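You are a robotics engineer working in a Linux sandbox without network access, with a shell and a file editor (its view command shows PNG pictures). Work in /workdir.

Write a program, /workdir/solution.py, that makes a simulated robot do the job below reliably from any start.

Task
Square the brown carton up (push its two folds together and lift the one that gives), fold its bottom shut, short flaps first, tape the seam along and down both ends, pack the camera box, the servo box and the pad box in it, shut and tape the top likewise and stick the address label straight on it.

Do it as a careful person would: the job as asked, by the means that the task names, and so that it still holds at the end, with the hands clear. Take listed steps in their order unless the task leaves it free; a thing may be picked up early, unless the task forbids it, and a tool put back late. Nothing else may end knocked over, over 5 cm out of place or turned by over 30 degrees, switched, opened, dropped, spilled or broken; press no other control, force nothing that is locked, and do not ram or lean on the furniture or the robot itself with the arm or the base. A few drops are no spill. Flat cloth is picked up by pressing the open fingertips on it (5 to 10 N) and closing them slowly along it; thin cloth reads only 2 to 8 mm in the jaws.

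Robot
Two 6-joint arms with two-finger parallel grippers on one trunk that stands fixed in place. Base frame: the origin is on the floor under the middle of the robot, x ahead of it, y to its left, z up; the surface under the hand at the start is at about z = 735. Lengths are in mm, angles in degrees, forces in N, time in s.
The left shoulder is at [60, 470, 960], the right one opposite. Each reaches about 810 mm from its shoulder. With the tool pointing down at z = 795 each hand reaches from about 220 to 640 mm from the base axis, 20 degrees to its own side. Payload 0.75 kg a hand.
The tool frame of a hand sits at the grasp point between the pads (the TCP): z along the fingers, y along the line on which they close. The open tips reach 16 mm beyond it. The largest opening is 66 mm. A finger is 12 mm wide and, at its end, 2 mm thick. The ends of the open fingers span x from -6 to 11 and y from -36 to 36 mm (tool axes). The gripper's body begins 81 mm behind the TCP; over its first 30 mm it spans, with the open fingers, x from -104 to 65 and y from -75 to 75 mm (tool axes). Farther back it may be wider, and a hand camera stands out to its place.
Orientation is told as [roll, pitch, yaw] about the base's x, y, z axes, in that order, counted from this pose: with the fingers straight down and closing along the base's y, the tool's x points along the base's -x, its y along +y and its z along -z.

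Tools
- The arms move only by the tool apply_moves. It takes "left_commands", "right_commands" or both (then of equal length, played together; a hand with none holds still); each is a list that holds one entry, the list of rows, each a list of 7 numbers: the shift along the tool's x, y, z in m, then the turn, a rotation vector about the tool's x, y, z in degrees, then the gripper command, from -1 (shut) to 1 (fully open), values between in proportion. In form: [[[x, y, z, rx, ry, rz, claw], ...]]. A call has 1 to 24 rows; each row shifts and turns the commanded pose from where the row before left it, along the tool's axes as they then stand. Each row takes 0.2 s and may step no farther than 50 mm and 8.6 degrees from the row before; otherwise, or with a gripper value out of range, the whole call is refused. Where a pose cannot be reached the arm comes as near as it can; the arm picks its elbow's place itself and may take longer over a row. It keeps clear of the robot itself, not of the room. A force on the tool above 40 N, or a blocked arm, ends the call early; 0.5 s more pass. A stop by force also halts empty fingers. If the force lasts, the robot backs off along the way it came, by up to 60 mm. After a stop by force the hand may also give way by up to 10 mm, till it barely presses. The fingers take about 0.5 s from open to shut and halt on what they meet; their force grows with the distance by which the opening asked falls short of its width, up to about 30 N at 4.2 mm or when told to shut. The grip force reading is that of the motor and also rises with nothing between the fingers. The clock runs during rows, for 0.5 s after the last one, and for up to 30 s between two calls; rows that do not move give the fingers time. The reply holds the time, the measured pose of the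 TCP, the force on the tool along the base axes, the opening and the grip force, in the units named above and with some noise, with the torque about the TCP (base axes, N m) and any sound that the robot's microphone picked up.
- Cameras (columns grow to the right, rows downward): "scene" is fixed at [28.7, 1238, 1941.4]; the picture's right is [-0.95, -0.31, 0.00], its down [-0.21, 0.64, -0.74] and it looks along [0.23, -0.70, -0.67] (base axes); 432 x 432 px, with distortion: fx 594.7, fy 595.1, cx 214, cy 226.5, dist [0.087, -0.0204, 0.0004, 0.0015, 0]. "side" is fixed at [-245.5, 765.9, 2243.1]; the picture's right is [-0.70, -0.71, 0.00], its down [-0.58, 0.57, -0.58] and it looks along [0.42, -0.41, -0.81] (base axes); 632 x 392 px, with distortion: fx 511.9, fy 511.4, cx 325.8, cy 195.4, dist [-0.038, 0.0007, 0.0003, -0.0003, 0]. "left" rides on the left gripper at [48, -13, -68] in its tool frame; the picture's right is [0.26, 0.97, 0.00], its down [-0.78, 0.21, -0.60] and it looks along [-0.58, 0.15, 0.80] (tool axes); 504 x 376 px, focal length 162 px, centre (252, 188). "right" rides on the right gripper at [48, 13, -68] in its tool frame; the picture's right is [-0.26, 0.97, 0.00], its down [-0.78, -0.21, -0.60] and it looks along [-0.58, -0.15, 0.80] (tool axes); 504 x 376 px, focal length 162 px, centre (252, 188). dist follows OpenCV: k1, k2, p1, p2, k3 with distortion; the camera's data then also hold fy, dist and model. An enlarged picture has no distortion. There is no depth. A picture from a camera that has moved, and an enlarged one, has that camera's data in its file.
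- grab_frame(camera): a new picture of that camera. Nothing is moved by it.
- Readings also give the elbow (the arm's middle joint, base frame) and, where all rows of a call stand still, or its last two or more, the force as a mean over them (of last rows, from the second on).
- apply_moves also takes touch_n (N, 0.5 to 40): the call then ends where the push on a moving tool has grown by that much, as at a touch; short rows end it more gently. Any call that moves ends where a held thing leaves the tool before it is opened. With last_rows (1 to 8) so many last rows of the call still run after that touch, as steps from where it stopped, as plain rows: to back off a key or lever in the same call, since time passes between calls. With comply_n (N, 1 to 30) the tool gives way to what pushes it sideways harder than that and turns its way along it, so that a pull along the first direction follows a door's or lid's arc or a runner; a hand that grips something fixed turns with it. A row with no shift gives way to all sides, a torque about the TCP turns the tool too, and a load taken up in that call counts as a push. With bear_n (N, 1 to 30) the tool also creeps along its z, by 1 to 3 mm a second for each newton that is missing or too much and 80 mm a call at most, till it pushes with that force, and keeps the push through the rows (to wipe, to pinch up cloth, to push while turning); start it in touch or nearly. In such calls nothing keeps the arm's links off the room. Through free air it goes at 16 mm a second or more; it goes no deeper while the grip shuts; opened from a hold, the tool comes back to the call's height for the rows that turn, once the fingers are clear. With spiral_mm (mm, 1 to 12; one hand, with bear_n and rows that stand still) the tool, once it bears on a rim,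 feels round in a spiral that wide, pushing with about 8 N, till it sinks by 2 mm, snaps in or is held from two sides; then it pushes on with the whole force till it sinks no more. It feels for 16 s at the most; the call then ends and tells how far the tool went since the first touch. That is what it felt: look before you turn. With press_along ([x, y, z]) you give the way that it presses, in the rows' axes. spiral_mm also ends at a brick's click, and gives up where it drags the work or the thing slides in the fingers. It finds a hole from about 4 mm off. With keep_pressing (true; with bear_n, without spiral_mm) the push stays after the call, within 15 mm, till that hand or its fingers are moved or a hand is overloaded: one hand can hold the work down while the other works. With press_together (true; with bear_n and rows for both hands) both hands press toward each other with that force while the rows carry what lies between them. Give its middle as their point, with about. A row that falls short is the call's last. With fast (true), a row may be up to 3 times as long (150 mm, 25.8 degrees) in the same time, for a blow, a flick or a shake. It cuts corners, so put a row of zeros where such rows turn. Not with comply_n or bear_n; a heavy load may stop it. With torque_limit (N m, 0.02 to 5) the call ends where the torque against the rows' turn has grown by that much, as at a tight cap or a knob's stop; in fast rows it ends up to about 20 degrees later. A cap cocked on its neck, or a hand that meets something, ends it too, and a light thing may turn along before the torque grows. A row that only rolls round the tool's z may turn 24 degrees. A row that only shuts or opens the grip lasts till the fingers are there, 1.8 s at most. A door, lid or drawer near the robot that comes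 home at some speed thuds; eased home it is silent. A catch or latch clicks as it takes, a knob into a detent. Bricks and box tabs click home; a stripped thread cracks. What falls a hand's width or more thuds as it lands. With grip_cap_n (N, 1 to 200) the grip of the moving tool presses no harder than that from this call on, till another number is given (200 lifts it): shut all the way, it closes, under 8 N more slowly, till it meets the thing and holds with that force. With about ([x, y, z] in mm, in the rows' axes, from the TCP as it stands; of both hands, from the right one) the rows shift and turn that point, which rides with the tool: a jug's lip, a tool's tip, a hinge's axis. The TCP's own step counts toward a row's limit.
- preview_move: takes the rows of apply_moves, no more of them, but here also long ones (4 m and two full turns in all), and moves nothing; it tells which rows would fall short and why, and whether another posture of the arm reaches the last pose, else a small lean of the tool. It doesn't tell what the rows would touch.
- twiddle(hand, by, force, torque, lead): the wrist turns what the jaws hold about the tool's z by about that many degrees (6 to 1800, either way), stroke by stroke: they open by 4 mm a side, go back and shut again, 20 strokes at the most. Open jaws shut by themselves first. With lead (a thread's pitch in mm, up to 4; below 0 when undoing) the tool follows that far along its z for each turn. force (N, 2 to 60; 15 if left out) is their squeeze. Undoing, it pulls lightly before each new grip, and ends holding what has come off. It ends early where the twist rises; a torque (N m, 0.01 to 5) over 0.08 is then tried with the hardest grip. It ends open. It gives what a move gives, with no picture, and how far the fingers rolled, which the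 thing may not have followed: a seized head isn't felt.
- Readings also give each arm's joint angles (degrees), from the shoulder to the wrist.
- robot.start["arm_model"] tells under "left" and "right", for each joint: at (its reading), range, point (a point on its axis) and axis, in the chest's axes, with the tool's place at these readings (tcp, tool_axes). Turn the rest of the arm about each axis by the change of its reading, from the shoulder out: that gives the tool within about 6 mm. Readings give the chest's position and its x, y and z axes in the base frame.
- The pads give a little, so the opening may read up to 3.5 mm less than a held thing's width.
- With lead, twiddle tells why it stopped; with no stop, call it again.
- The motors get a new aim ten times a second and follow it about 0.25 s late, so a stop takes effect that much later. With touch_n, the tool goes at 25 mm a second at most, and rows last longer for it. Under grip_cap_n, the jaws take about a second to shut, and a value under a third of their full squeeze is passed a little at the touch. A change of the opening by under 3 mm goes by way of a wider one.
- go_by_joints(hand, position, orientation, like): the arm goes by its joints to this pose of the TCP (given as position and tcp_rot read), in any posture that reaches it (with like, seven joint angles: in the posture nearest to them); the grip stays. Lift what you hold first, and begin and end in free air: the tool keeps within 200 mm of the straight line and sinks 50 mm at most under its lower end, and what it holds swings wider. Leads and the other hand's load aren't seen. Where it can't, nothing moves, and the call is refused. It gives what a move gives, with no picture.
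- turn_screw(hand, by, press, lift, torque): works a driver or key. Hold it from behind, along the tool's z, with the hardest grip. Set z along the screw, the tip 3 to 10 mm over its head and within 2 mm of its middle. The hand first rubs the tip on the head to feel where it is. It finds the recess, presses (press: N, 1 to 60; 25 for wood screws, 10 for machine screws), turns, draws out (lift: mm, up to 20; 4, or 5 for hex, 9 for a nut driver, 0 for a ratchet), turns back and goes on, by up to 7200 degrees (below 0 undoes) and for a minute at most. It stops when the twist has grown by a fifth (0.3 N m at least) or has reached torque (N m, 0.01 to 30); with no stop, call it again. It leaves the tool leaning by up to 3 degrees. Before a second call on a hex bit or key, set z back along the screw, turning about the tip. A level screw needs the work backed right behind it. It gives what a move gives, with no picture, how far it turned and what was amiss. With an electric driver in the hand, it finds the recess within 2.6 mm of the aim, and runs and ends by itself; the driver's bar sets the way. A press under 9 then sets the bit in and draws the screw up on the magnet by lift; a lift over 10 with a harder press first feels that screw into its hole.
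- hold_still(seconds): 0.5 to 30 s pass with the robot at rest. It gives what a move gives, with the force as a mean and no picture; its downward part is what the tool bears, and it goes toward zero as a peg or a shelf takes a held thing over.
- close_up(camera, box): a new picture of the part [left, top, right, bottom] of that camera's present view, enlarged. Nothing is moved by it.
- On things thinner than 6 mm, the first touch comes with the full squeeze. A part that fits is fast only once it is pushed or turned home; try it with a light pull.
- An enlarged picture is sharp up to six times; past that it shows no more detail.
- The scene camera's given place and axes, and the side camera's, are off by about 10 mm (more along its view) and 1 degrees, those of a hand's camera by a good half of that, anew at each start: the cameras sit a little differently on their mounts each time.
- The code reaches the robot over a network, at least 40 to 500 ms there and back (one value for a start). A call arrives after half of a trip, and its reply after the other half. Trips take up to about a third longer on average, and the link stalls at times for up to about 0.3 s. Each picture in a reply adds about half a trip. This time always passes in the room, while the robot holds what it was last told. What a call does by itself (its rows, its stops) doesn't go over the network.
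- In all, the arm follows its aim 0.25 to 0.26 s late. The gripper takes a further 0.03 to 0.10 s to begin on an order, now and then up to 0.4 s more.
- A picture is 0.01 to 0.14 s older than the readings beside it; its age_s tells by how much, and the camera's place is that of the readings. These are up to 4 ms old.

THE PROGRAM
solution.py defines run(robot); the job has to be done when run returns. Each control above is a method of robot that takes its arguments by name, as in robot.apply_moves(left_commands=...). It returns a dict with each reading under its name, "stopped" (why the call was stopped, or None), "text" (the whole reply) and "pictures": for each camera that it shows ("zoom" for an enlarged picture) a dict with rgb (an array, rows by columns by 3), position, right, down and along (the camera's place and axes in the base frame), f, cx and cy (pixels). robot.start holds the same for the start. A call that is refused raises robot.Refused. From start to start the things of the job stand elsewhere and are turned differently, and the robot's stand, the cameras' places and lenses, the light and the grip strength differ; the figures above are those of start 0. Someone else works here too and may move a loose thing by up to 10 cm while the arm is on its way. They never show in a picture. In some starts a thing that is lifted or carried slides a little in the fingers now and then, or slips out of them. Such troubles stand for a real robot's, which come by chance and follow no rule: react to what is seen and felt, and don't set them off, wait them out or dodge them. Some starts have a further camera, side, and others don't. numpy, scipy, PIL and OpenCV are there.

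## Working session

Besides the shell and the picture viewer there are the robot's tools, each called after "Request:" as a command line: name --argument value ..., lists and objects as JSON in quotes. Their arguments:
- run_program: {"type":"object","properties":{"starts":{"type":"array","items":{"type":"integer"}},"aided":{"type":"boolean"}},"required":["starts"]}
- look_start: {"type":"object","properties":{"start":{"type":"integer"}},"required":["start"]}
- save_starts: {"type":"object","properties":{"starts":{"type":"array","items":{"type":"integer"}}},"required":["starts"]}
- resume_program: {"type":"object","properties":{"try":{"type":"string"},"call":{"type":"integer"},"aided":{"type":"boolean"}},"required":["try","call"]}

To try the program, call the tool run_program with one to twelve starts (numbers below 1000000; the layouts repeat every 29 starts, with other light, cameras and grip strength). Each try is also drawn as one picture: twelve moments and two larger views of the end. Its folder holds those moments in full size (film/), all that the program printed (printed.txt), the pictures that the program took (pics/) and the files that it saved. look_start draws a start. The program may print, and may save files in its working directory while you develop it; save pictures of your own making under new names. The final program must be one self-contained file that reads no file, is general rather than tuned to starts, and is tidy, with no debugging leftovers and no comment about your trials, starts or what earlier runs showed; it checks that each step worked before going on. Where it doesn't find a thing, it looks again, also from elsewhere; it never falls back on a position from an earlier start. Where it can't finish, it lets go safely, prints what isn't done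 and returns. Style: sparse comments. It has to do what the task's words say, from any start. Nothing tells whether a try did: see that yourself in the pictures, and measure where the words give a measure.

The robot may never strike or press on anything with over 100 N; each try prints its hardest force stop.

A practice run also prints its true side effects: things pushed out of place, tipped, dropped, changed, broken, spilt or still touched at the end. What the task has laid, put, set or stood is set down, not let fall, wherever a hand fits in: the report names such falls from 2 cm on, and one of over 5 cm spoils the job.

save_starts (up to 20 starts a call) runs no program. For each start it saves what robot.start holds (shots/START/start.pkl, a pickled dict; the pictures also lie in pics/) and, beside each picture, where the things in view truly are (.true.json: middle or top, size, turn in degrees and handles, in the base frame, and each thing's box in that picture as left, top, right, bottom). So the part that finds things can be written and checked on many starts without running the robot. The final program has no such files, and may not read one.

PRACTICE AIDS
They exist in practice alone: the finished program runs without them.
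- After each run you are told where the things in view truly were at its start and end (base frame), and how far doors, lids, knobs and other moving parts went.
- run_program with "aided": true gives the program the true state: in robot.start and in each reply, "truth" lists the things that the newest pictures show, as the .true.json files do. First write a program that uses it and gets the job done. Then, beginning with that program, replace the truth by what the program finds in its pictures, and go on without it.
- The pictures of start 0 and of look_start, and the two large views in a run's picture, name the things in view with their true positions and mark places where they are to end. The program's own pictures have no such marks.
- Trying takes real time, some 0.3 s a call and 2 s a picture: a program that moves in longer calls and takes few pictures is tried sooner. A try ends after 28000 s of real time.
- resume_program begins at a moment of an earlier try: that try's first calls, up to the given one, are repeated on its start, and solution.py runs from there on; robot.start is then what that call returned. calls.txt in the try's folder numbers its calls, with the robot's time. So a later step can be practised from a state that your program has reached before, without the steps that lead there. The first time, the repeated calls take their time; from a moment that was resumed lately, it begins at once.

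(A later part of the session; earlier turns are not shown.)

```bash
cd /workdir; sed -n 330,800p dev/src/f_job.py; cat dev/src/g_run.py
```

```text
        self.go(away, away.moved(150 * EZ), shearing(flat, stop, 92, 30), shearing(flat, stop, 92, 10))
        self.go(shearing(flat, stop, 92, 1), over[0], speed=30)
        self.go(straddling(flat, hand, slant, 92))
        self.jaws(hand, 66)
        self.go(straddling(flat, hand, slant, 92, off=70).opened(66), speed=80)
        self.go(*over, speed=60)
        self.wait(8)
        self.go(*[shearing(flat, stop, angle, up) for angle, up in np.linspace((self.overfold, 0), (100, 12), 7)], speed=50)
        self.go(shearing(flat, stop, 100, 70))
        self.rest()
        self.locate_lying(90, 70, 110, self.shear)
        self.overfold = np.clip(self.overfold + (self.shear - 90) * SIDE[hand], 120, 150)

    def square(self):
        for hand in RIGHT, RIGHT, RIGHT, LEFT, RIGHT, LEFT, RIGHT, LEFT:
            if abs(self.shear - 90) < 5:
                return
            if sin(self.shear) < .4:
                self.pry(hand)
            else:
                self.bend_past_square()
        raise Trouble('the carton does not stay square')

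    def check_squeeze(self):
        """Hands that have lost the carton between them come closer than they are meant to."""
        spans = [norm(left.p - right.p) for left, right in (map(self.pose, SIDE), (arm.goal for arm in self.arms.values()))]
        if spans[0] < spans[1] - 5:
            raise Trouble('the carton is not firm between the hands')

    def tip_over(self):
        middle = self.carton.shifted(SHORT / 2 * cos(self.shear))._replace(z=TABLE + CARD + SHORT / 2)
        goal = Frame(max(self.station.x, self.bench.edge + 90), self.station.y + 30, -90, RIM_BOTTOM_UP)
        high, down = goal._replace(z=TABLE + 172), goal._replace(z=goal.z - 51)

        def clamp(frame, roll, up=0):
            return clamping(frame._replace(z=frame.z + up), roll, -3, 10)

        carry = [clamp(middle, 36, 65)] + [clamp(high, roll) for roll in (26, 6, -14, -34, -54)]
        self.come_to_carton(*zip(clamping(middle._replace(z=middle.z + 50), 36, 50), clamping(middle, 36, 25), *carry))
        self.go(clamping(middle, 36, 25), clamping(middle, 36, 8))
        self.trim(*SIDE)
        self.go(clamping(middle, 36, 0), clamp(middle, 36), clamp(middle, 36, 15), speed=30)
        self.check_squeeze()
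        self.go(*carry, speed=100)
        self.carton, self.flaps = goal, OPEN
        self.go(clamp(down, -54), speed=50)
        self.go(clamping(down, -54, 0), clamping(down, -54, 15), speed=40)
        self.go(clamping(down._replace(z=down.z + 80), -30, 100))
        self.rest()

    def stand_up(self):
        """Tips the tube over so that its bottom flaps point up."""
        if self.carton.z == TABLE:
            self.locate_lying(90, 65, 115)
            self.square()
            self.tip_over()
        self.locate()

    def fold_short_flaps(self):
        """Bends each in while the other hand backs the carton, then both well past level, so that they stay down."""
        if self.carton.z == RIM_UPRIGHT:
            self.go_to_station(20, 7)
        rim, before = self.carton, self.flaps

        def both(*at):
            return [tucking(rim, hand, *at) for hand in SIDE]

        deep = [both(*at) for at in ((33, 0), (24, -22), (18, -34), (12, -42))]
        self.come_to_carton(*zip(both(-42, 95, 22), both(-25, -8, 22), both(10, 50, 22), *deep))
        for hand in RIGHT, LEFT:
            backing = [tucking(rim, OTHER[hand], *at, 22) for at in ((-30, 60), (-25, -8), (-6, -8))]
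            self.go([tucking(rim, hand, -30, 55, 22), backing[0]], *backing[1:], speed=80)
            self.go(*[tucking(rim, hand, *at) for at in ((10, 50, 22), (32, 25), (33, 0))], speed=50)
            self.go([tucking(rim, hand, 15, 70, 22), backing[1]], [tucking(rim, hand, -30, 70, 22), backing[0]], speed=100)
        self.go(both(0, 70), both(33, 50), deep[0], speed=80)
        self.go(*deep[1:], speed=40)
        self.wait(8)
        self.go(both(30, -5), both(20, 95), speed=100)
        self.rest()
        self.locate((before[0], 86, before[2], 86), (before[0], 15, before[2], 86), (before[0], 86, before[2], 15), before)
        if min(self.flaps[1::2]) < 55:
            raise Trouble('a short flap still stands')

    def go_to_station(self, mm=10, degrees=4):
        """Slides and turns the carton by a long flap."""
        goal = self.station._replace(z=self.carton.z)
        for _ in range(3):
            rim, flap = self.carton, self.flaps[2]
            if flap > 25 or rim.near(goal, mm, degrees) and rim.x > min(goal.x - 6, self.bench.edge + 62):
                return
            way = [pinching(rim.toward(goal, t), flap, 2, 0) for t in np.linspace(0, 1, 8)]
            self.come_to_carton([pinching(rim, flap, 70, 44), *way])
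            self.go(pinching(rim, flap, 0, 44), speed=80)
            self.jaws(LEFT, 0)
            self.go(*way, speed=80)
            self.jaws(LEFT, 40)
            self.go(pinching(goal, flap, 70, 40))
            self.carton = goal
            self.rest(LEFT)
            self.locate()
        if not self.carton.near(goal, 25, 8):
            raise Trouble('the carton cannot be moved into place')

    def fold_long_flaps(self):
        self.go_to_station(20, 7)
        rim, before = self.carton, self.flaps
        start = min(*before[::2], 0) - 25
        above = [pose.moved(60 * EZ) for pose in folding(rim, start, 92)]
        self.come_to_carton(*zip(above, folding(rim, start, 65), folding(rim, 94)))
        self.go(folding(rim, start, 90), folding(rim, start + 5, 65), speed=80)
        self.go(*[folding(rim, angle) for angle in np.linspace(start + 15, 94, 12)], speed=60)
        self.wait(5)
        self.go(folding(rim, 60), folding(rim, 0, 80), speed=100)
        self.rest()
        self.locate(SPRUNG, (0, 86, 0, 86), before)
        if min(self.flaps[::2]) < 30:
            raise Trouble('a long flap does not stay folded')

    def flip(self):
        rim = self.carton
        middle = rim._replace(z=rim.z - 56.5)
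        high, down = self.station._replace(yaw=rim.yaw, z=TABLE + 185), self.station._replace(yaw=rim.yaw, z=TABLE + 56)

        def pinch(frame, roll, tilt, up=0):
            return flipping(frame._replace(z=frame.z + up), roll, tilt, -1, 10)

        above = flipping(middle._replace(z=middle.z + 60), 0, 30, 45)
        carry = [pinch(middle, 0, 36, 20), *[pinch(high, roll, 12 * cos(roll)) for roll in range(0, 181, 15)]]
        carry += [pinch(down, 180, -30, 24)]
        self.come_to_carton(*zip(above, pinch(middle, 0, 38), *carry))
        self.go(flipping(middle, 0, 38, 18), flipping(middle, 0, 38, 6))
        self.go(flipping(middle, 0, 38, 0), pinch(middle, 0, 38), speed=30)
        self.go(*carry, speed=100)
        self.carton, self.flaps = down._replace(z=RIM_UPRIGHT), OPEN
        self.go(pinch(down, 180, -32), speed=30)
        self.go(flipping(down._replace(z=down.z + 2), 180, -32, 3), flipping(down._replace(z=down.z + 9), 180, -32, 25), speed=40)
        self.go(flipping(down._replace(z=down.z + 110), 180, -15, 60))
        self.rest()

    def is_bottom_up(self):
        """The outline is the same either way up, but only the bottom has tape across it."""
        top = self.locate()._replace(z=RIM_BOTTOM_UP)
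        taped = np.median(self.tape_contrasts(top)[:3]) > .04
        if taped != (self.carton.z == RIM_BOTTOM_UP):
            self.carton = top if taped else top._replace(z=RIM_UPRIGHT)
            self.locate(SHUT if taped else OPEN)
        return taped

    def turn_over(self):
        if self.is_bottom_up():
            self.flip()
            if self.is_bottom_up():
                raise Trouble('the carton has not turned over')

    # Taping

    def grip_gun(self):
        gun = self.come_near('tape gun', lambda gun: [gripping(gun, 90), gripping(gun), gripping(gun, 180)])
        self.go(gripping(gun, 30), speed=100)
        self.trim(RIGHT)
        self.go(gripping(gun), speed=60)
        if not 17 < self.jaws(RIGHT, 0) < 26:
            self.jaws(RIGHT, 40)
            raise Trouble('the handle is not between the fingers')
        self.held[RIGHT] = 'tape gun', GUN_GRIPPED
        self.arms[RIGHT].weight = GUN_WEIGHT

    def gun_grip(self):
        grip = self.in_hand(RIGHT, GUN_RED, HELD_GUN_LOOK)
        self.arms[RIGHT].contact = grip.p + grip.R @ GUN_ROLLER
        return grip

    def lower_gun(self):
        """Sets the gun down; if it sags, the table turns it back in the fingers."""
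        rest, grip = self.gun_rest, self.held[RIGHT][1]
        down = laying_down(rest, grip, 0)
        self.go(laying_down(rest, grip, 1, 30), laying_down(rest, grip, 1, 10))
        self.go(*[laying_down(rest, grip, share) for share in (1, .75, .5, .25)], down.moved(-3 * EZ), speed=40)
        self.forget_load(RIGHT)
        self.go(down.moved(-EZ), speed=25)
        self.jaws(RIGHT, 40)
        self.note('tape gun', rest)
        self.go(down.moved(130 * EZ))

    def right_gun(self):
        """Points the hand more and more upward, till the gun's own weight has turned it back in the fingers."""
        ready = self.arms[RIGHT].q
        for tilt in range(24, 81, 8):
            if sag(self.gun_grip()) < 8:
                break
            self.swing(RIGHT, np.r_[WRIST_OVER[:3], 0, -10 - tilt, 0])
            self.wait(1.5)
        self.swing(RIGHT, ready)

    def take_gun(self):
        """Stands the gun up beyond the carton; if it stays askew in the fingers, it is laid down and gripped anew."""
        stations = (170, 70, 0), FAR_END, (125, 12, 0), (0, 12, 12), (-125, 12, 58), NEAR_END
        _, ready = easiest_posture([rolling(self.carton, GUN_GRIPPED, *at) for at in stations])
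        for _ in range(3):
            self.grip_gun()
            self.go(self.arms[RIGHT].goal.moved(180 * EZ))
            self.swing(RIGHT, WRIST_OVER, ready)
            if sag(self.gun_grip()) > 8:
                self.right_gun()
            if abs(sag(self.gun_grip())) < 13:
                return
            self.put_gun()
        raise Trouble('the gun does not stay firm in the fingers')

    def put_gun(self):
        rim, hand = self.carton, self.arms[RIGHT].goal
        if hand.R[2, 2] > -.8:
            along = (hand.p + hand.R @ (GUN_GRIPPED.p + GUN_GRIPPED.R @ GUN_ROLLER) - rim.at()) @ rim.e
            self.go(*[rolling(rim, GUN_GRIPPED, at, 70, 0) for at in (np.clip(1.3 * along, -180, 170), 170)], speed=120)
            self.swing(RIGHT, WRIST_OVER, postures(gripping(self.gun_rest, 180))[0])
        self.gun_grip()
        self.lower_gun()

    def roll(self, *stations, push=ZERO, twist=0, deeper=ZERO, speed=25):
        """Moves the roller through (along, up, lean) stations, and tells whether tape was heard to run."""
        poses, rips = [rolling(self.carton, self.held[RIGHT][1], *at, push, twist) for at in stations], self.heard.count('rip')
        self.go(*[pose._replace(p=pose.p + deeper) for pose in poses], speed=speed)
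        return self.heard.count('rip') > rips

    def lay_on_wall(self, along, heights, lean, force, twist):
        """Rolls over an end wall, bearing on it more each time, till the tape takes."""
        stations, inward = [(along, up, lean) for up in np.linspace(*heights, 7)], -np.sign(along) * self.carton.e
        for extra in 0, 3.5, 7:
            self.roll(stations[0], deeper=-min(extra, 3) * inward)
            if self.roll(*stations, push=force * inward, twist=twist, deeper=extra * inward):
                return
        raise Trouble('the tape does not take')

    def lay_on_seam(self, *stations, speed=40):
        ran = self.roll(*[(along, 10, lean) for along, lean in stations], push=-8 * EZ, speed=speed)
        if not ran or 'snap' in self.heard:
            raise Trouble('the tape does not run unbroken along the seam')

    def tape_far_end(self):
        _, low, lean = FAR_END
        self.roll((160, 40, -5), FAR_END, speed=150)
        self.gun_grip()
        self.roll((135, low, lean), speed=50)
        self.lay_on_wall(125, (low, -7), lean, 5.5, -5)
        self.heard.clear()
        self.roll((127, -7, lean))
        self.roll((127, 18, -20), (105, 18, 0), speed=40)

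    def tape_seam(self):
        rim = self.carton
        self.gun_grip()
        self.roll((105, 12, 0))
        self.lay_on_seam((105, 0), (85, 4), (65, 8), speed=25)
        self.go(holding(rim, 0), holding(rim, 40).moved(-15 * rim.e), speed=60)
        self.go(steadying(rim, 60).moved(70 * rim.w - 40 * rim.e))
        for stretch in ((65, 8), (20, 11)), ((20, 11), (-30, 14)), ((-30, 14), (-70, 19)):
            self.lay_on_seam(*stretch)
        self.go(steadying(rim, 30), steadying(rim, 0), steadying(rim, -2, 15), speed=80)
        self.lay_on_seam((-70, 19), (-105, 25))

    def tape_near_end(self):
        """Rolls the tape down the near wall and draws it over the blade."""
        along, low, lean = NEAR_END
        self.roll((-108, 14, 30), (-130, 14, 50), (-130, -16, lean), speed=40)
        self.gun_grip()
        self.lay_on_wall(along, (-16, low), lean, 5, 7)
        self.roll((-132, low, lean), speed=40)
        for station in CUTTING:
            self.roll(station, speed=60)
            if 'snap' in self.heard[-1:]:
                return
        raise Trouble('the tape is not cut')

    def tape_contrasts(self, rim):
        """How far the tape's hue stands out from the card, thrice along the seam and at both ends."""
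        patches = [(rim.at(along, 0, CARD), EZ) for along in (-75, 0, 75)]
        patches += [(rim.at(end * (END + CARD / 2), 0, -25), end * rim.e) for end in (-1, 1)]
        return [max(strip_contrast(view, *patch, rim.w) for view in self.carton_views) for patch in patches]

    def is_taped(self):
        self.approach(inspecting(self.carton))
        rim = self.locate(SHUT, SPRUNG)
        return min(self.flaps[::2]) > 78 and min(self.tape_contrasts(rim)) > .02

    def tape(self, last):
        rim = self.locate(self.flaps, SPRUNG, SHUT)
        if min(self.flaps[::2]) > 70 and self.is_taped():
            return
        if rim.x < self.bench.edge + 45:
            raise Trouble('the carton is too near the edge to be pressed on')
        self.take_gun()
        self.approach(holding(rim, 90), holding(rim, 0))
        self.go(holding(rim, 10), speed=60)
        self.go(holding(rim, -1, 19), speed=30)
        self.tape_far_end()
        self.tape_seam()
        self.tape_near_end()
        self.go(steadying(rim, 0), steadying(rim, 60).moved(60 * rim.w))
        self.rest(LEFT)
        if last:
            self.bench.bulk['carton'] = standing_carton(vec(*rim[:3], 90, *SHUT), rim.z)
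            self.gun_rest = plan_return(self.bench, self.gun_home)
        self.put_gun()
        if not self.is_taped():
            raise Trouble('the tape does not run along the seam and down both ends')

    # Packing

    def spread_long_flaps(self):
        rim = self.carton
        self.come_to_carton(*zip(spreading(rim, 8, 130), spreading(rim, 10), spreading(rim, -90)))
        self.go(spreading(rim, 9, 90), spreading(rim, 10), speed=100)
        self.go(*[spreading(rim, angle) for angle in range(-10, -91, -10)], speed=60)
        self.wait(5)
        self.go(spreading(rim, -55), spreading(rim, -28, 60), spreading(rim, 0, 110), speed=100)
        self.rest()
        self.locate(SPREAD, OPEN)
        if max(self.flaps[::2]) > -25:
            raise Trouble('a long flap does not stay open')

    def plan_pick(self, name, place):
        """The grip and the hand's poses, from above the box to its seat."""
        width, plans = BOXES[name][1], []
        for grip, yaw in product(box_grips(name), (0, 180)):
            R, jaw = turn(yaw * EZ) @ place.R, min(66, width + 18)
            above, down, lifted = (within_reach(grip.pose(LEFT, R, place.at(up=up), jaw), limit=596) for up in (65, 0, 190))
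            path = [above, down, lifted, *packing(self.carton, name, grip, width)]
            room = self.bench.gap(hand_points(down), name).min()
            present = norm(turn_between(self.arms[LEFT].goal.R, above.R)) < 15
            plans.append((min(easiest_posture(path)[0], 20) - lack(room, 8) + 15 * present, grip, path))
        return max(plans, key=lambda plan: plan[0])[1:]

    def put_box_back(self):
        name, grip = self.held[LEFT]
        place, now = self.places[name], self.arms[LEFT].goal
        over, down = (within_reach(grip.pose(LEFT, place.R, place.at(up=up)), limit=596) for up in (190, 0))
        self.go(within_reach(now.moved((over.p - now.p) * EZ)), over, down.moved(20 * EZ))
        self.go(down, speed=30)
        self.forget_load(LEFT)
        self.note(name, place)
        self.jaws(LEFT, 66)
        self.go(down.moved(80 * EZ))

    def grip_box(self, name):
        """Grips a box, which may have fallen on its edge; returns the hand's pose above and the box's shape."""
        self.find(name)
        self.slide_box(name)
        place = self.come_near(name, lambda place: self.plan_pick(name, place)[1])
        grip, (_, down, lifted, *_) = self.plan_pick(name, place)
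        self.go(down.moved(25 * EZ), speed=100)
        self.trim(LEFT)
        self.go(down, speed=50)
        misses = np.abs(vec(*BOXES[name][1:]) - 1.5 - self.jaws(LEFT, 0))
        if misses.min() > 5:
            self.jaws(LEFT, down.jaw)
            raise Trouble(f'the {name} is not between the fingers')
        self.held[LEFT], self.places[name] = (name, grip), place._replace(yaw=heading((down.R @ grip.R)[:, 0]))
        del self.bench.bulk[name]
        return lifted.opened(0), KINDS[name].shapes[misses.argmin()]

    def is_packed(self, name):
        """Looks down into the carton for the box's colour."""
        rim = self.carton
        floor = vec(*[rim.at(*at, FLOOR + 32 - rim.z) for at in product(range(-100, 101, 5), range(-65, 66, 5))])
        share = KINDS[name].look.colour(self.view(LEFT).colours(floor)).mean()
        self.rest(LEFT)
        return share > .012

    def pack(self, name):
        rim, look = self.locate(), KINDS[name].look
        if name not in self.bench.bulk:
            self.approach(peering(rim))
            if self.is_packed(name):
                return
        lifted, parts = self.grip_box(name)
        width = 2 * parts[0][0].half[1]
        way = packing(rim, name, self.held[LEFT][1], width)
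        self.go(lifted, *way[:2])
        self.go(way[2], speed=80)
        way = packing(rim, name, self.in_hand(LEFT, parts, look._replace(outside=neither(look.inside, black))), width)
        self.go(way[3], speed=60)
        self.trim(LEFT)
        self.go(way[4], speed=40)
        self.jaws(LEFT, width + 5)
        self.forget_load(LEFT)
        self.go(*way[3:1:-1], way[1].opened(66), speed=100)
        if not self.is_packed(name):
            raise Trouble(f'the {name} is not in the carton')

    # The label

    def take_label(self):
        """Peels the label off its feeder by its free edge."""
        def way(label, roll):
            return peeling(label, roll) + [label_pinch(label_seat(self.carton), roll, *at) for at in LAYING]

        label = self.find('label')
        roll = easiest((0, 180), lambda roll: [[pose] for pose in way(label, roll)])
        label = self.come_near('label', lambda label: way(label, roll))
        _, before, pinch, *away = peeling(label, roll)
        self.go(before)
        self.trim(RIGHT)
        self.go(pinch, speed=40)
        self.jaws(RIGHT, 0)
        self.go(*away[:2], speed=40)
        self.held[RIGHT] = 'label', roll
        self.go(away[2], label_pinch(label_seat(self.carton), roll, *LAYING[0]))
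        if self.spot('label', self.look(label.at(), 150, [RIGHT]), label):
            self.forget_load(RIGHT)
            raise Trouble('the label has stayed on its feeder')

    def lay_label(self):
        """Lays the label down, the far edge first, and pins it while the fingers come away from its glue."""
        rim, pin = self.carton, (LABEL_SEAT[0] + 34, LABEL_SEAT[1] + 8)
        way = [label_pinch(label_seat(rim), self.held[RIGHT][1], *at) for at in LAYING]
        self.forget_load(RIGHT)
        self.go(way[1])
        self.go(*way[2:6], speed=30)
        self.approach(dabbing(rim, pin[0] + 20, 40, 60), dabbing(rim, *pin, 0))
        self.go(dabbing(rim, *pin, 14), speed=100)
        self.go(dabbing(rim, *pin, 2), dabbing(rim, *pin, -1, 13), speed=40)
        self.go(*way[6:-1], speed=30)
        self.go(way[-1], speed=80)
        self.go(dabbing(rim, *pin, 14), dabbing(rim, pin[0] + 20, 40, 60), speed=80)
        self.rest()

    def label_on(self, rim):
        """The label's place along and across the carton's top and its skew; None if it is not there."""
        top, views = rim._replace(z=rim.z + CARD), self.look(rim.at(), 170)
        fits = [fit(views, lambda x: put(LABEL, top.shifted(*x)), LABEL_LOOK, (along, LABEL_SEAT[1], 0), (15, 10, 8),
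                    (24, 12, 6, 3)) for along in LABEL_SEAT[0] + vec(0, -30, 30)]
        x, support = max(fits, key=lambda f: f[1].sum())
        return x if support.max() > .45 else None

    def stick_label(self):
        rim = self.locate(SHUT)
        if self.label_on(rim) is None:
            self.take_label()
            self.lay_label()
            rim = self.locate(SHUT)
        place = self.label_on(rim)
        if place is not None:
            spots = [place[:2] + (along, across) for along in (42, 21, 0, -21, -42) for across in (0, 27, -27)]
            self.approach(dabbing(rim, *spots[0], 70), *[dabbing(rim, *spot, 0) for spot in spots[2::6]])
            self.dab(rim, *spots)
            self.go(self.arms[LEFT].goal.moved(15 * EZ), dabbing(rim, 30, 60, 80))
            self.rest(LEFT)
            place = self.label_on(self.locate(SHUT))
        if place is None or abs(place[2]) > 6:
            raise Trouble('the label does not lie straight on the top')

    def dab(self, rim, *spots):
        """Presses each spot, and stays on the last."""
        legs = [pose for spot in spots for pose in (dabbing(rim, *spot, 12), dabbing(rim, *spot, 2), dabbing(rim, *spot, -1, 8),
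                                                   dabbing(rim, *spot, -1, 8), dabbing(rim, *spot, 2), dabbing(rim, *spot, 12))]
        self.go(self.arms[LEFT].goal.moved(12 * EZ), *legs[:-2], speed=50)

    def steps(self):
        return [('survey the bench', self.survey), ('make room for the carton', self.nudge_gun), ('lay the carton ready', self.make_room),
                ('square the carton', self.square), ('stand it bottom up', self.stand_up),
                ('fold the short bottom flaps', self.fold_short_flaps), ('move it beside the gun', self.go_to_station),
                ('fold the long bottom flaps', self.fold_long_flaps), ('tape the bottom', self.tape, False),
                ('turn it upright', self.turn_over), ('line it up', self.go_to_station), ('open the top', self.spread_long_flaps),
                *[(f'pack the {name}', self.pack, name) for name in BOXES],
                ('fold the short top flaps', self.fold_short_flaps), ('fold the long top flaps', self.fold_long_flaps),
                ('tape the top', self.tape, True), ('stick the label on', self.stick_label)]


def run(robot):
    job = Job(robot)
    steps = job.steps()
    for i, (_, *step) in enumerate(steps):
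        try:
            job.attempt(*step)
        except Trouble as trouble:
            print(f'Stopped, as {trouble}. Not done: ' + '; '.join(name for name, *_ in steps[i:]) + '.')
            return
    print('The carton is packed, taped and labelled.')
```

```bash
cd /workdir; cat dev/src/b_vision.py; cat dev/hook.py
```

```text
# ---------------------------------------------------------------- shapes

class Solid:
    """A block or a disc about its own origin, with points and tangents along its edges."""

    def __init__(self, outline, height, step, is_round=False):
        count = len(outline)
        self.is_round = is_round
        self.corners = np.array([(x, y, z) for z in (-height / 2, height / 2) for x, y in outline])
        self.half = np.abs(self.corners).max(0)
        edges = [(k + i, k + (i + 1) % count) for k in (0, count) for i in range(count)]
        points, tangents = [], []
        for a, b in self.corners[edges + [(i, i + count) for i in range(count)]]:
            pieces = round(norm(b - a) / step)
            points += [a + (b - a) * (i + .5) / pieces for i in range(pieces)]
            tangents += [unit(b - a)] * pieces
        self.points, self.tangents = np.array(points), np.array(tangents)

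    def distance(self, points):
        beyond = np.abs(points) - self.half
        if self.is_round:
            beyond = np.stack([norm(points[..., :2], axis=-1) - self.half[0], beyond[..., 2]], -1)
        return norm(np.maximum(beyond, 0), axis=-1) + np.minimum(beyond.max(-1), 0)


def block(x, y, z, step=10):
    return Solid(vec((-x, -y), (x, -y), (x, y), (-x, y)) / 2, z, step)


def disc(radius, height, step=8):
    return Solid([radius * level(a)[:2] for a in range(0, 360, 12)], height, step, True)


def placed(parts, R, origin):
    """A shape is a list of parts: (solid, axes, middle)."""
    return [(solid, R @ axes, origin + R @ middle) for solid, axes, middle in parts]


def upright(solid, *middle):
    return solid, np.eye(3), vec(*middle)


def edge_points(parts):
    return np.vstack([solid.points @ axes.T + middle for solid, axes, middle in parts])


def distance(parts, points):
    return np.min([solid.distance((points - middle) @ axes) for solid, axes, middle in parts], 0)


CARD, FLAP, LONG, SHORT = 3.5, 76, 220, 150
END, FLANK = LONG / 2 + CARD / 2, SHORT / 2 + CARD / 2
RIM_BOTTOM_UP, RIM_UPRIGHT = TABLE + 176.5, TABLE + 102.5
WALLS = block(LONG, CARD, 101, 12), block(SHORT, CARD, 94, 12)
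FLAPS = block(LONG - 3, CARD, FLAP, 12), block(SHORT - 8, CARD, FLAP, 12)


def carton(shear, upper, lower):
    """The tube along z. Walls count anticlockwise from the long one at -y; a flap folded inward is at 90."""
    parts, corner = [], -LONG / 2 * EX - SHORT / 2 * level(shear)
    for i, direction in enumerate((0, shear, 180, 180 + shear)):
        wall, axes = WALLS[i % 2], turn(direction * EZ)
        middle = corner + axes @ vec(wall.half[0], -CARD / 2, 0)
        corner = corner + 2 * wall.half[0] * axes[:, 0]
        parts.append((wall, axes, middle))
        for end, angle in ((1, upper[i]), (-1, lower[i])):
            flap = axes @ turn(-end * angle * EX)
            parts.append((FLAPS[i % 2], flap, middle + end * (wall.half[2] * EZ + FLAP / 2 * flap[:, 2])))
    return parts


def lying_carton(x):
    """x: the middle and heading of the wall on the table, and the angle of the short walls."""
    frame, shear = Frame(*x[:3]), x[3]
    middle = frame.at(SHORT / 2 * cos(shear), 0, CARD + SHORT / 2 * sin(shear))
    return placed(carton(shear, [0] * 4, [0] * 4), np.c_[frame.e, EZ, -frame.w], middle)


def standing_carton(x, rim):
    """x: middle, heading, shear and the angles of the upper flaps."""
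    frame, lower = Frame(*x[:3], rim), 90 * (rim == RIM_UPRIGHT)
    return placed(carton(x[3], x[4:], [lower] * 4), frame.R, frame.at(up=-50.5))


GUN_HEIGHT, LABEL_HEIGHT = TABLE + 29, TABLE + 75
GUN_RED = [upright(block(129, 20.5, 28, 14), -87, -17, -1.4), upright(block(4, 20.6, 28.1, 3), -149.6, -17, -1.4),
           upright(disc(38.3, 3, 4), 38, 10.5, 23.4)]
GUN_BODY = [GUN_RED[0], upright(disc(53, 58, 12), 38, 10.5, 0), upright(block(75, 45, 56, 12), 116.5, -40, 0)]
GUN_GRIP, GUN_ROLLER, GUN_NOSE = vec(-35, -16.5, 0), vec(142, -49, 0), vec(150, -49, -29)
GUN_IN_HAND = np.diag([1.0, -1.0, -1.0])
LABEL = [upright(block(100, 76, .3, 5), 0, 0, 0)]
FEEDER = [upright(block(120, 118, 75), 33, 0, -37.5)]
STAND = [upright(block(370, 1200, 100, 100), 0, 0, 783)]
BOXES = {'camera box': (90, 52, 34), 'servo box': (75, 45, 40), 'pad box': (65, 42, 32)}
GRIPPER = [upright(block(56, 150, 30, 20), 0, 0, -96), upright(block(17, 44, 20, 20), 56.5, 0, -80),
           upright(block(49, 42, 40, 20), -79.5, 0, -115), upright(block(60, 70, 110, 25), 0, 0, -165)]
FINGERS = [upright(block(24, 50, 97, 25), 2.5, 0, -32.5)]
GRIPPER_POINTS = np.vstack([edge_points(GRIPPER)] + [solid.corners + middle for solid, _, middle in GRIPPER])


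def hand_points(pose):
    gap = 33 if pose.jaw is None else pose.jaw / 2
    fingers = [TIP + (x * (5.1 + .2 * back), y * (gap + 2 + .41 * back), -back)
               for back, x, y in product((0, 20, 40, 60), (-1, 1), (-1, 1))]
    return np.vstack([GRIPPER_POINTS, fingers]) @ pose.R.T + pose.p


# ---------------------------------------------------------------- colours

def tint(rgb):
    rgb = rgb + 3
    total = rgb.sum(-1)
    return (rgb[..., 0] - rgb[..., 2]) / total, rgb[..., 1] / total - 1 / 3, total


def brown(rgb):
    warm, green, total = tint(rgb)
    return (warm > .085) & (green > -.05) & (green < .04) & (total > 90)


def blue(rgb):
    warm, green, total = tint(rgb)
    return (warm < -.06) & (np.abs(green + .005) < .025) & (total > 90)


def red(rgb):
    warm, green, total = tint(rgb)
    pure = rgb[..., 1] - rgb[..., 2] < .25 * (rgb[..., 0] - rgb[..., 2])
    return (warm > .14) & (green < -.05) & pure & (total > 60)


def rosy(rgb):
    """Red, even in glare."""
    r, g, b = np.moveaxis(rgb, -1, 0)
    return (r - g > .12 * r + 5) & (g - b < .3 * (r - b))


def teal(rgb):
    warm, green, total = tint(rgb)
    return (warm < -.12) & (green > .04) & (total > 50)


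def purple(rgb):
    warm, green, total = tint(rgb)
    return (warm < -.1) & (green < -.05) & (total > 50)


def white(rgb):
    warm, green, total = tint(rgb)
    return (np.abs(warm - .01) < .06) & (np.abs(green) < .025) & (total > 430)


def black(rgb):
    return (rgb.sum(-1) < 200) & (np.ptp(rgb, axis=-1) < 8 + .2 * rgb.max(-1))


def either(*colours):
    return lambda rgb: np.any([colour(rgb) for colour in colours], 0)


def neither(*colours):
    return lambda rgb: ~np.any([colour(rgb) for colour in colours], 0)


class Look(NamedTuple):
    """A thing's telling colour, and the colours inside and outside its outline."""
    colour: Callable
    inside: Callable
    outside: Callable


FLAT_LOOK = Look(brown, brown, blue)
CARTON_LOOK = Look(brown, brown, neither(brown, black))
GUN_LOOK = Look(red, red, neither(red, black))
HELD_GUN_LOOK = Look(rosy, rosy, neither(rosy))
LABEL_LOOK = Look(white, white, neither(white))
BOX_LOOKS = {name: Look(colour, either(colour, white), either(blue, brown))
             for name, colour in zip(BOXES, (teal, purple, red))}


# ---------------------------------------------------------------- vision

FIXED_ERRORS = [12, 12, 12, 1, 1, 1]
ARM_ERRORS = [5, 5, 5, .6, .6, .6, .8, .6, .5, 3, 1.5, 3]
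PICTURE_ERRORS = [.7, .7, .7, .1, .1, .1]
CELL = 5
GRID = np.stack(np.meshgrid(np.arange(150, 950, CELL), np.arange(-700, 750, CELL), [0.0], indexing='ij'), -1)[:, :, 0]


class Rig:
    """Corrections to each camera's mount (shift, turn) and, for the hands, to the joint readings."""

    def __init__(self, cameras):
        self.slots, self.spread = {}, []
        for camera in cameras:
            errors = ARM_ERRORS if camera in SIDE else FIXED_ERRORS
            self.slots[camera] = slice(len(self.spread), len(self.spread) + len(errors))
            self.spread = self.spread + errors
        self.values = np.zeros(len(self.spread))

    def __getitem__(self, camera):
        return self.values[self.slots[camera]]


class View:
    """A picture and the corrected place of its camera."""

    def __init__(self, rig, camera, picture, joints=None):
        self.rig, self.camera, self.joints = rig, camera, joints
        self.rgb = picture['rgb'].astype('f4')
        self.size = vec(*self.rgb.shape[1::-1])
        self.focal, self.centre = float(picture['f']), vec(picture['cx'], picture['cy']) - .5
        u, _, v = np.linalg.svd(np.c_[picture['right'], picture['down'], picture['along']])
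        p, R = (ZERO, np.eye(3)) if joints is None else chain(camera, joints)[:2]
        self.mount = R.T @ (vec(*picture['position']) - p), R.T @ u @ v
        self.place(np.zeros(6))

    def place(self, slack):
        errors, self.slack = self.rig[self.camera], slack
        self.carrier = (ZERO, np.eye(3)) if self.joints is None else chain(self.camera, self.joints + errors[6:])
        p, R = self.carrier[:2]
        self.position = p + R @ (self.mount[0] + errors[:3]) + slack[:3]
        self.R = turn(slack[3:]) @ R @ turn(errors[3:6]) @ self.mount[1]

    def jacobian(self):
        """How the camera shifts and turns with the rig's values."""
        J = np.zeros((6, len(self.rig.values)))
        own = J[:, self.rig.slots[self.camera]]
        own[:3, :3] = own[3:, 3:6] = self.carrier[1]
        if self.joints is not None:
            axes, pivots = self.carrier[2:]
            own[:, 6:] = np.c_[np.radians(np.cross(axes, self.position - pivots)), axes].T
        return J

    def project(self, points):
        d = (points - self.position) @ self.R
        return d[..., :2] / np.maximum(d[..., 2:], 1) * self.focal + self.centre, d[..., 2]

    def sample(self, pixels):
        flat = pixels.reshape(-1, pixels.shape[-2], 2).astype('f4')
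        rgb = cv2.remap(self.rgb, flat[..., 0], flat[..., 1], cv2.INTER_LINEAR, borderValue=0)
        return rgb.reshape(*pixels.shape[:-1], 3)

    def colours(self, points):
        return self.sample(self.project(points)[0])

    def outline(self, parts):
        """The indices of the edge points on the silhouette, their pixels, outward normals and depths."""
        points = edge_points(parts)
        pixels, depth = self.project(points)
        along = self.project(points + np.vstack([solid.tangents @ axes.T for solid, axes, _ in parts]))[0] - pixels
        seen = np.flatnonzero((depth > 25) & (pixels > 2).all(1) & (pixels < self.size - 3).all(1))
        normals = along[seen, ::-1] * vec(1, -1) / np.maximum(norm(along[seen], axis=1, keepdims=True), 1e-9)
        probes = pixels[seen] + vec(.2, 3, -.2, -3)[:, None, None] * normals
        covered = np.zeros(probes.shape[:2], bool)
        for solid, axes, middle in parts:
            corners, z = self.project(np.vstack([solid.corners, solid.points]) @ axes.T + middle)
            corners = corners[z > 15] if z.min() < 15 else corners[:len(solid.corners)]
            if len(corners) > 2:
                hull = corners[cv2.convexHull(corners.astype('f4'), returnPoints=False)[:, 0]]
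                inward = (np.roll(hull, -1, 0) - hull)[:, ::-1] * vec(-1, 1)
                covered |= (probes @ inward.T >= (hull * inward).sum(1)).all(-1)
        ahead, behind = covered[:2].any(0), covered[2:].any(0)
        normals[ahead] *= -1
        on = ahead != behind
        return seen[on], pixels[seen[on]], normals[on], depth[seen[on]]

    def match(self, parts, look, reach):
        """The silhouette points that have a fitting colour edge within reach, its pixels and its normals."""
        index, pixels, normals, depth = self.outline(parts)
        self.expected = len(index)
        if not len(index):
            return index, pixels, normals
        reach = (reach * self.focal / depth)[:, None]
        step = np.maximum(reach / 14, .7)
        rgb = self.sample(pixels[:, None] + (np.arange(-17, 18) * step)[..., None] * normals[:, None])
        away = np.abs(np.arange(-14, 15)) * step / (reach + 1)
        score = norm(rgb[:, 2:-4] - rgb[:, 4:-2], axis=2) * (1 - .4 * away) * (away < 1)
        score *= look.inside(rgb[:, :-6]) & look.outside(rgb[:, 6:])
        rows, best = np.arange(len(index)), score.argmax(1)
        ramp = rgb[rows[:, None], best[:, None] + np.arange(7)] - rgb[rows, best + 6][:, None]
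        share = np.clip((ramp * ramp[:, :1]).sum(2) / np.maximum((ramp[:, :1] ** 2).sum(2), 1), 0, 1)
        edge = pixels + (best - 17.5 + share.sum(1))[:, None] * step * normals
        found = score[rows, best] > 8
        return index[found], edge[found], normals[found]


def fit(views, shape, look, guess, spread, reaches=(16, 8, 4, 2.5), rig=None):
    """Fits the parameters of a shape, and the rig if given, to the edges in the views.

    Returns them with the share of the outline that each view confirms."""
    guess, x, count = vec(*guess), vec(*guess), len(guess)
    shared = count + (len(rig.values) if rig else 0)
    prior = np.r_[spread, rig.spread if rig else [], PICTURE_ERRORS * len(views)] ** -2.0
    for view in views:
        view.place(np.zeros(6))
    for reach in reaches:
        matches = [view.match(shape(x), look, reach) for view in views]
        for _ in range(3):
            points = edge_points(shape(x))
            slopes = np.stack([edge_points(shape(x + .01 * d)) - points for d in np.eye(count)], -1) / .01
            normal, support = np.diag(prior), np.zeros(len(views))
            gradient = prior * np.concatenate([x - guess, rig.values if rig else []] + [v.slack for v in views])
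            for i, (view, (index, edge, across)) in enumerate(zip(views, matches)):
                pixels, depth = view.project(points[index])
                miss, scale = ((pixels - edge) * across).sum(1), view.focal / depth
                pull = np.c_[across * view.focal, -((pixels - view.centre) * across).sum(1)] / depth[:, None] @ view.R.T
                camera = -np.c_[pull, np.radians(np.cross(points[index] - view.position, pull))]
                J = np.c_[np.einsum('ni,nij->nj', pull, slopes[index]), camera @ view.jacobian()[:, :shared - count], camera]
                weight = 1 / (np.maximum(.5, reach / 5 * scale) ** 2 + miss ** 2)
                at = np.r_[:shared, shared + 6 * i:shared + 6 * i + 6]
                normal[np.ix_(at, at)] += J.T @ (J * weight[:, None])
                gradient[at] += J.T @ (weight * miss)
                support[i] = (np.abs(miss) < 2 * scale).sum() / max(view.expected, 20)
            step = -np.linalg.solve(normal, gradient)
            x += step[:count]
            if rig:
                rig.values += step[count:shared]
            for view, change in zip(views, step[shared:].reshape(-1, 6)):
                view.place(view.slack + change)
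    return x, support


def strip_contrast(view, middle, normal, across):
    """How much redder a strip through a point of the carton is than the card beside it."""
    view.place(np.zeros(6))
    if unit(view.position - middle) @ normal < .15:
        return 0
    line = middle + np.linspace(-10, 10, 5)[:, None] * np.cross(across, normal)
    strip, card = (view.colours(line + vec(*offsets)[:, None, None] * across).reshape(-1, 3)
                   for offsets in ((-12, -6, 6, 12), (-52, -42, 42, 52)))
    if brown(card).mean() < .5:
        return 0
    redness = [np.median((rgb[:, 0] - rgb[:, 1]) / (rgb[:, :2].sum(1) + 6)) for rgb in (strip, card[brown(card)])]
    return redness[0] - redness[1]


def search(views, shape, look, yaws, near, allowed):
    """The place (x, y, yaw) in the allowed cells where a shape's shadow best covers its colour."""
    plane = GRID + near[2] * EZ
    seen = [view.colours(plane) for view in views]
    seen = [.6 * look.inside(rgb).astype('f4') + .4 * look.colour(rgb).astype('f4') for rgb in seen]
    best = []
    for yaw in yaws:
        parts = shape(vec(near[0], near[1], yaw))
        score = np.zeros(plane.shape[:2], 'f4')
        for view, mask in zip(views, seen):
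            stamp = np.zeros((141, 141), 'u1')
            for solid, axes, middle in parts:
                rays = solid.corners @ axes.T + middle - view.position
                shadow = view.position + rays * (near[2] - view.position[2]) / np.minimum(rays[:, 2:], -20)
                cv2.fillConvexPoly(stamp, cv2.convexHull(((shadow - near)[:, 1::-1] / CELL + 70.5).astype('i4')), 1)
            kernel = (2.0 * stamp - cv2.dilate(stamp, np.ones((7, 7), 'u1'))) / max(stamp.sum(), 1)
            score += cv2.filter2D(mask, -1, kernel.astype('f4'), borderType=cv2.BORDER_CONSTANT)
        cell = np.unravel_index(np.where(allowed, score, -9).argmax(), score.shape)
        best.append((score[cell], *plane[cell][:2], yaw))
    return vec(*max(best)[1:])




# ---- development wrapper ----
import pickle, traceback, time, json
from PIL import Image
np.set_printoptions(precision=1, suppress=True, linewidth=220)
def log(*a):
    with open('log.txt', 'a') as f: print(*a, file=f)
def short(v):
    if isinstance(v, Frame): return '(%.0f %.0f %.1f)' % v[:3]
    if isinstance(v, np.ndarray): return str(v)
    return str(v)
STATE = dict(n=0, pics=0, T={})
_call = Body.call
def call(self, control, **kw):
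    t = time.time()
    try: r = _call(self, control, **kw)
    except Trouble as e: log('   REFUSED', control, str(e)[:200]); raise
    STATE['n'] += 1
    for th in r.get('truth') or []: STATE['T'][th['name'].replace('brown carton ', '')] = dict(th, n=STATE['n'])
    if control in ('apply_moves', 'go_by_joints'):
        hands = [kw['hand']] if 'hand' in kw else [h for h in SIDE if h + '_commands' in kw]
        heard = re.findall(r'heard: (.*)', r['text']); s = ''
        for h in hands:
            p, g = self.pose(h), self.arms[h].goal
            s += ' %s %s e%s r%.1f F%s o%.1f' % (h[0], g.p.round().astype(int), p.p - g.p, norm(turn_between(p.R, g.R)), np.round(r[h + '_force']).astype(int), self.opening(h))
        log('  .', STATE['n'], '%.0fs' % r['time_s'], control[0], s, ('HEARD ' + ','.join(heard)) if heard else '', ('STOP ' + r['stopped'][:150]) if r['stopped'] else '', ('REACH ' + ' '.join(l for l in r['text'].split('\n') if 'reach' in l)[:160]) if 'reach' in r['text'] else '')
    return r
Body.call = call
def truth(name):
    T = STATE['T']; t = T.get({'carton': 'brown carton', 'tape gun': 'red tape gun', 'label': 'address label'}.get(name, name))
    if not t or STATE['n'] - t['n'] > 6: return ''
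    out = 'TRUE %s %s tilt %s' % (t['centre'], t['yaw'], t['tilt'])
    if name == 'carton':
        if t['tilt'] > 60 and 'left wall' in T:
            yaw = t['yaw']; sg = -1 if yaw > 45 else 1; f = Frame(*t['centre'][:2], yaw - 180 * (sg < 0)); th = T['left wall']['now']
            out = 'TRUE (%.0f %.0f %.0f) z%.0f' % (*f.at(sg * 76.75 * cos(th), 76.75 * sin(th))[:2], f.yaw, t['centre'][2])
        out += ' ' + ' '.join('%s%s=%.0f' % (k[0], k.split()[1][0].upper(), v['now']) for k, v in sorted(T.items()) if 'now' in v and 'punch' not in k and (abs(v['now']) > 2 and 'flap' in k or k == 'left wall') and STATE['n'] - v['n'] < 7)
    return out
_fit = fit
def fit(views, shape, look, guess, spread, *a):
    x, support = _fit(views, shape, look, guess, spread, *a)
    STATE.setdefault('fits', []).append((views, shape(x), look, support, x))
    if len(views) < 9: log('     fit', x, (support * 100).astype(int))
    else: log('     fit', x, (support * 100).astype(int), views[0].rig.values)
    return x, support
def picture(tag):
    fits = STATE.pop('fits', [])
    if not fits: return
    views, parts, look, support, x = max([f for f in fits if f[0] is fits[-1][0]], key=lambda f: f[3].sum())
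    ims = []
    for v in views[:4]:
        k = 480 / v.size[0]; im = cv2.resize(np.clip(v.rgb, 0, 255).astype('u1'), None, fx=k, fy=k, interpolation=cv2.INTER_AREA)
        v.place(np.zeros(6)); i, uv, n, z = v.outline(parts); ok = v.match(parts, look, 3)[0]
        for j, p in zip(i, uv): cv2.circle(im, tuple((((p + .5) * k - .5) * 16).astype(int).tolist()), 16, (0, 255, 0) if j in ok else (255, 0, 255), -1, cv2.LINE_AA, 4)
        ims.append(np.pad(im[:480], ((0, max(0, 480 - len(im))), (0, 0), (0, 0))))
    Image.fromarray(np.hstack(ims)).save('v%04d_%s.jpg' % (STATE['n'], tag.replace(' ', '_')), quality=85)
def traced(cls, method, show):
    f = getattr(cls, method)
    def g(self, *a, **k):
        try: out = f(self, *a, **k)
        except Trouble as e:
            log('   TROUBLE in', method, str(e)[:200]); picture(method + '_failed'); raise
        show(self, out, *a); return out
    setattr(cls, method, g)
traced(Workplace, 'find', lambda s, o, name, *a: (log('   find', name, short(o), truth(name)), picture(name)))
traced(Workplace, 'locate', lambda s, o, *a: (log('   locate', short(o), np.array(s.flaps), truth('carton')), picture('carton')))
traced(Workplace, 'locate_lying', lambda s, o, *a: (log('   lying', short(o), '%.1f' % s.shear, truth('carton')), picture('lying')))
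traced(Workplace, 'in_hand', lambda s, o, *a: (log('   in_hand', s.held[a[0]][0], 'sag %.1f' % sag(o), o.p, 'force', s.reply[a[0] + '_gripper_force'], [f[3].round(2).tolist() for f in STATE.get('fits', [])][-6:]), picture('inhand')))
traced(Job, 'label_on', lambda s, o, *a: (log('   label_on', o, truth('label')), picture('label')))
traced(Job, 'calibrate', lambda s, o: (log('   calibrated', short(s.places['carton']), truth('carton')), picture('cal')))
traced(Job, 'survey', lambda s, o: log('   plan', short(s.station), short(s.gun_rest), 'edge', s.bench.edge))
for _n in ('plan_flat', 'plan_box'):
    def _w(f, n):
        def g(*a):
            o = f(*a); log('   ' + n, a[1] if n == 'plan_box' else '', short(o)); return o
        return g
    globals()[_n] = _w(globals()[_n], _n)
_sc = strip_contrast
def strip_contrast(view, *a):
    o = _sc(view, *a); STATE.setdefault('sc', []).append(int(o * 1000)); return o
traced(Job, 'is_taped', lambda s, o: log('   is_taped', o, np.reshape(STATE.pop('sc', [0] * 5), (5, -1)).tolist()))
traced(Job, 'is_bottom_up', lambda s, o: log('   is_bottom_up', o, np.reshape(STATE.pop('sc', [0] * 5), (5, -1)).tolist()))
traced(Workplace, 'come_to_carton', lambda s, o, *a: (log('   come_to', short(s.carton), STATE['fits'][-1][4] if STATE.get('fits') else '', STATE['fits'][-1][3].round(2).tolist() if STATE.get('fits') else ''), picture('come')))
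_ip = Job.is_packed
def is_packed(self, name):
    rim = self.carton; v = self.view(LEFT); floor = vec(*[rim.at(*at, FLOOR + 32 - rim.z) for at in product(range(-100, 101, 5), range(-65, 66, 5))])
    log('   packed shares', name, {k: round(float(KINDS[k].look.colour(v.colours(floor)).mean()), 3) for k in BOXES}); Image.fromarray(v.rgb.astype('u1')).save('v%04d_packed.jpg' % STATE['n'])
    view, self.view = self.view, lambda hand: v
    try: return _ip(self, name)
    finally: del self.view
Job.is_packed = is_packed
import os
def slow(n, cams=(), point=None, radius=200):
    """split moves into n-row calls, with pictures"""
    send = Body.send
    def g(self, tracks):
        for i in range(0, max(map(len, tracks.values())), n):
            send(self, {h: t[i:i + n] for h, t in tracks.items()})
            ims = []
            for c in cams:
                if c in SIDE: ims.append(self.view(c).rgb)
            if any(c not in SIDE for c in cams): ims += [v.rgb for v in self.look(point if point is not None else self.pose(list(tracks)[-1]).p, radius, ()) if v.camera in cams]
            if ims:
                Image.fromarray(np.hstack([cv2.resize(np.clip(im, 0, 255).astype('u1'), (int(im.shape[1] * 376 / im.shape[0]), 376)) for im in ims])).save('s%04d.jpg' % STATE['n'], quality=85)
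                log('      ', truth('carton'))
    Body.send = g
    return lambda: setattr(Body, 'send', send)
def run(robot):
    job = Job(robot); first = 0
    if RESUME:
        ck = pickle.load(open(RESUME, 'rb')); first = ck.pop('_i'); STATE['n'] = ck.pop('_n')
        job.rig.slots, job.rig.spread, job.rig.values = ck.pop('_rig')
        job.fixed = []
        for d in ck.pop('_fixed'): v = View.__new__(View); vars(v).update(d, rig=job.rig); job.fixed.append(v)
        for h, d in ck.pop('_arms').items(): d['command'] = Pose(*d['command']); vars(job.arms[h]).update(d)
        b = ck.pop('_bench'); job.bench.field, job.bench.edge = b[:2]; job.bench.bulk = {}
        for k, parts in b[2].items():
            job.bench.bulk[k] = []
            for d, R, t in parts: s = Solid.__new__(Solid); vars(s).update(d); job.bench.bulk[k].append((s, R, t))
        un = lambda v: Frame(*v[1:]) if isinstance(v, tuple) and len(v) and isinstance(v[0], str) and v[0] == 'F' else {k: un(x) for k, x in v.items()} if isinstance(v, dict) else v
        vars(job).update(un(ck))
    steps = job.steps()
    for i, (name, step, *args) in list(enumerate(steps))[first:LAST + 1]:
        log('===== %d %s, call %d, %.0fs, cpu %.0f' % (i, name, STATE['n'], job.reply['time_s'], time.process_time()))
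        def logged(*a):
            try: return step(*a)
            except Trouble as e: log('   TROUBLE', str(e)[:200], [f'{f.name}:{f.lineno}' for f in traceback.extract_tb(e.__traceback__)][1:4]); picture('trouble'); raise
        try: job.attempt(logged, *args) if RETRY else logged(*args)
        except Trouble: log('===== FAILED', name); return
        except Exception: log('===== CRASH', traceback.format_exc()); return
        picture('end%d' % i)
        pk = lambda v: ('F', *map(float, v)) if isinstance(v, Frame) else {k: pk(x) for k, x in v.items()} if isinstance(v, dict) else v
        ck = pk({k: v for k, v in vars(job).items() if k not in ('robot', 'reply', 'rig', 'fixed', 'arms', 'bench', 'carton_views')})
        ck.update(_i=i + 1, _n=STATE['n'], _rig=(job.rig.slots, job.rig.spread, job.rig.values), _fixed=[{k: x for k, x in vars(v).items() if k != 'rig'} for v in job.fixed],
                  _arms={h: {k: tuple(x) if k == 'command' else x for k, x in vars(a).items() if k != 'rig'} for h, a in job.arms.items()},
                  _bench=(job.bench.field.astype('f4'), job.bench.edge, {k: [(vars(s), R, t) for s, R, t in p] for k, p in job.bench.bulk.items()}))
        pickle.dump(ck, open('ck_%02d.pkl' % (i + 1), 'wb'))
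    log('===== END call %d, %.0fs' % (STATE['n'], job.reply['time_s']))
```

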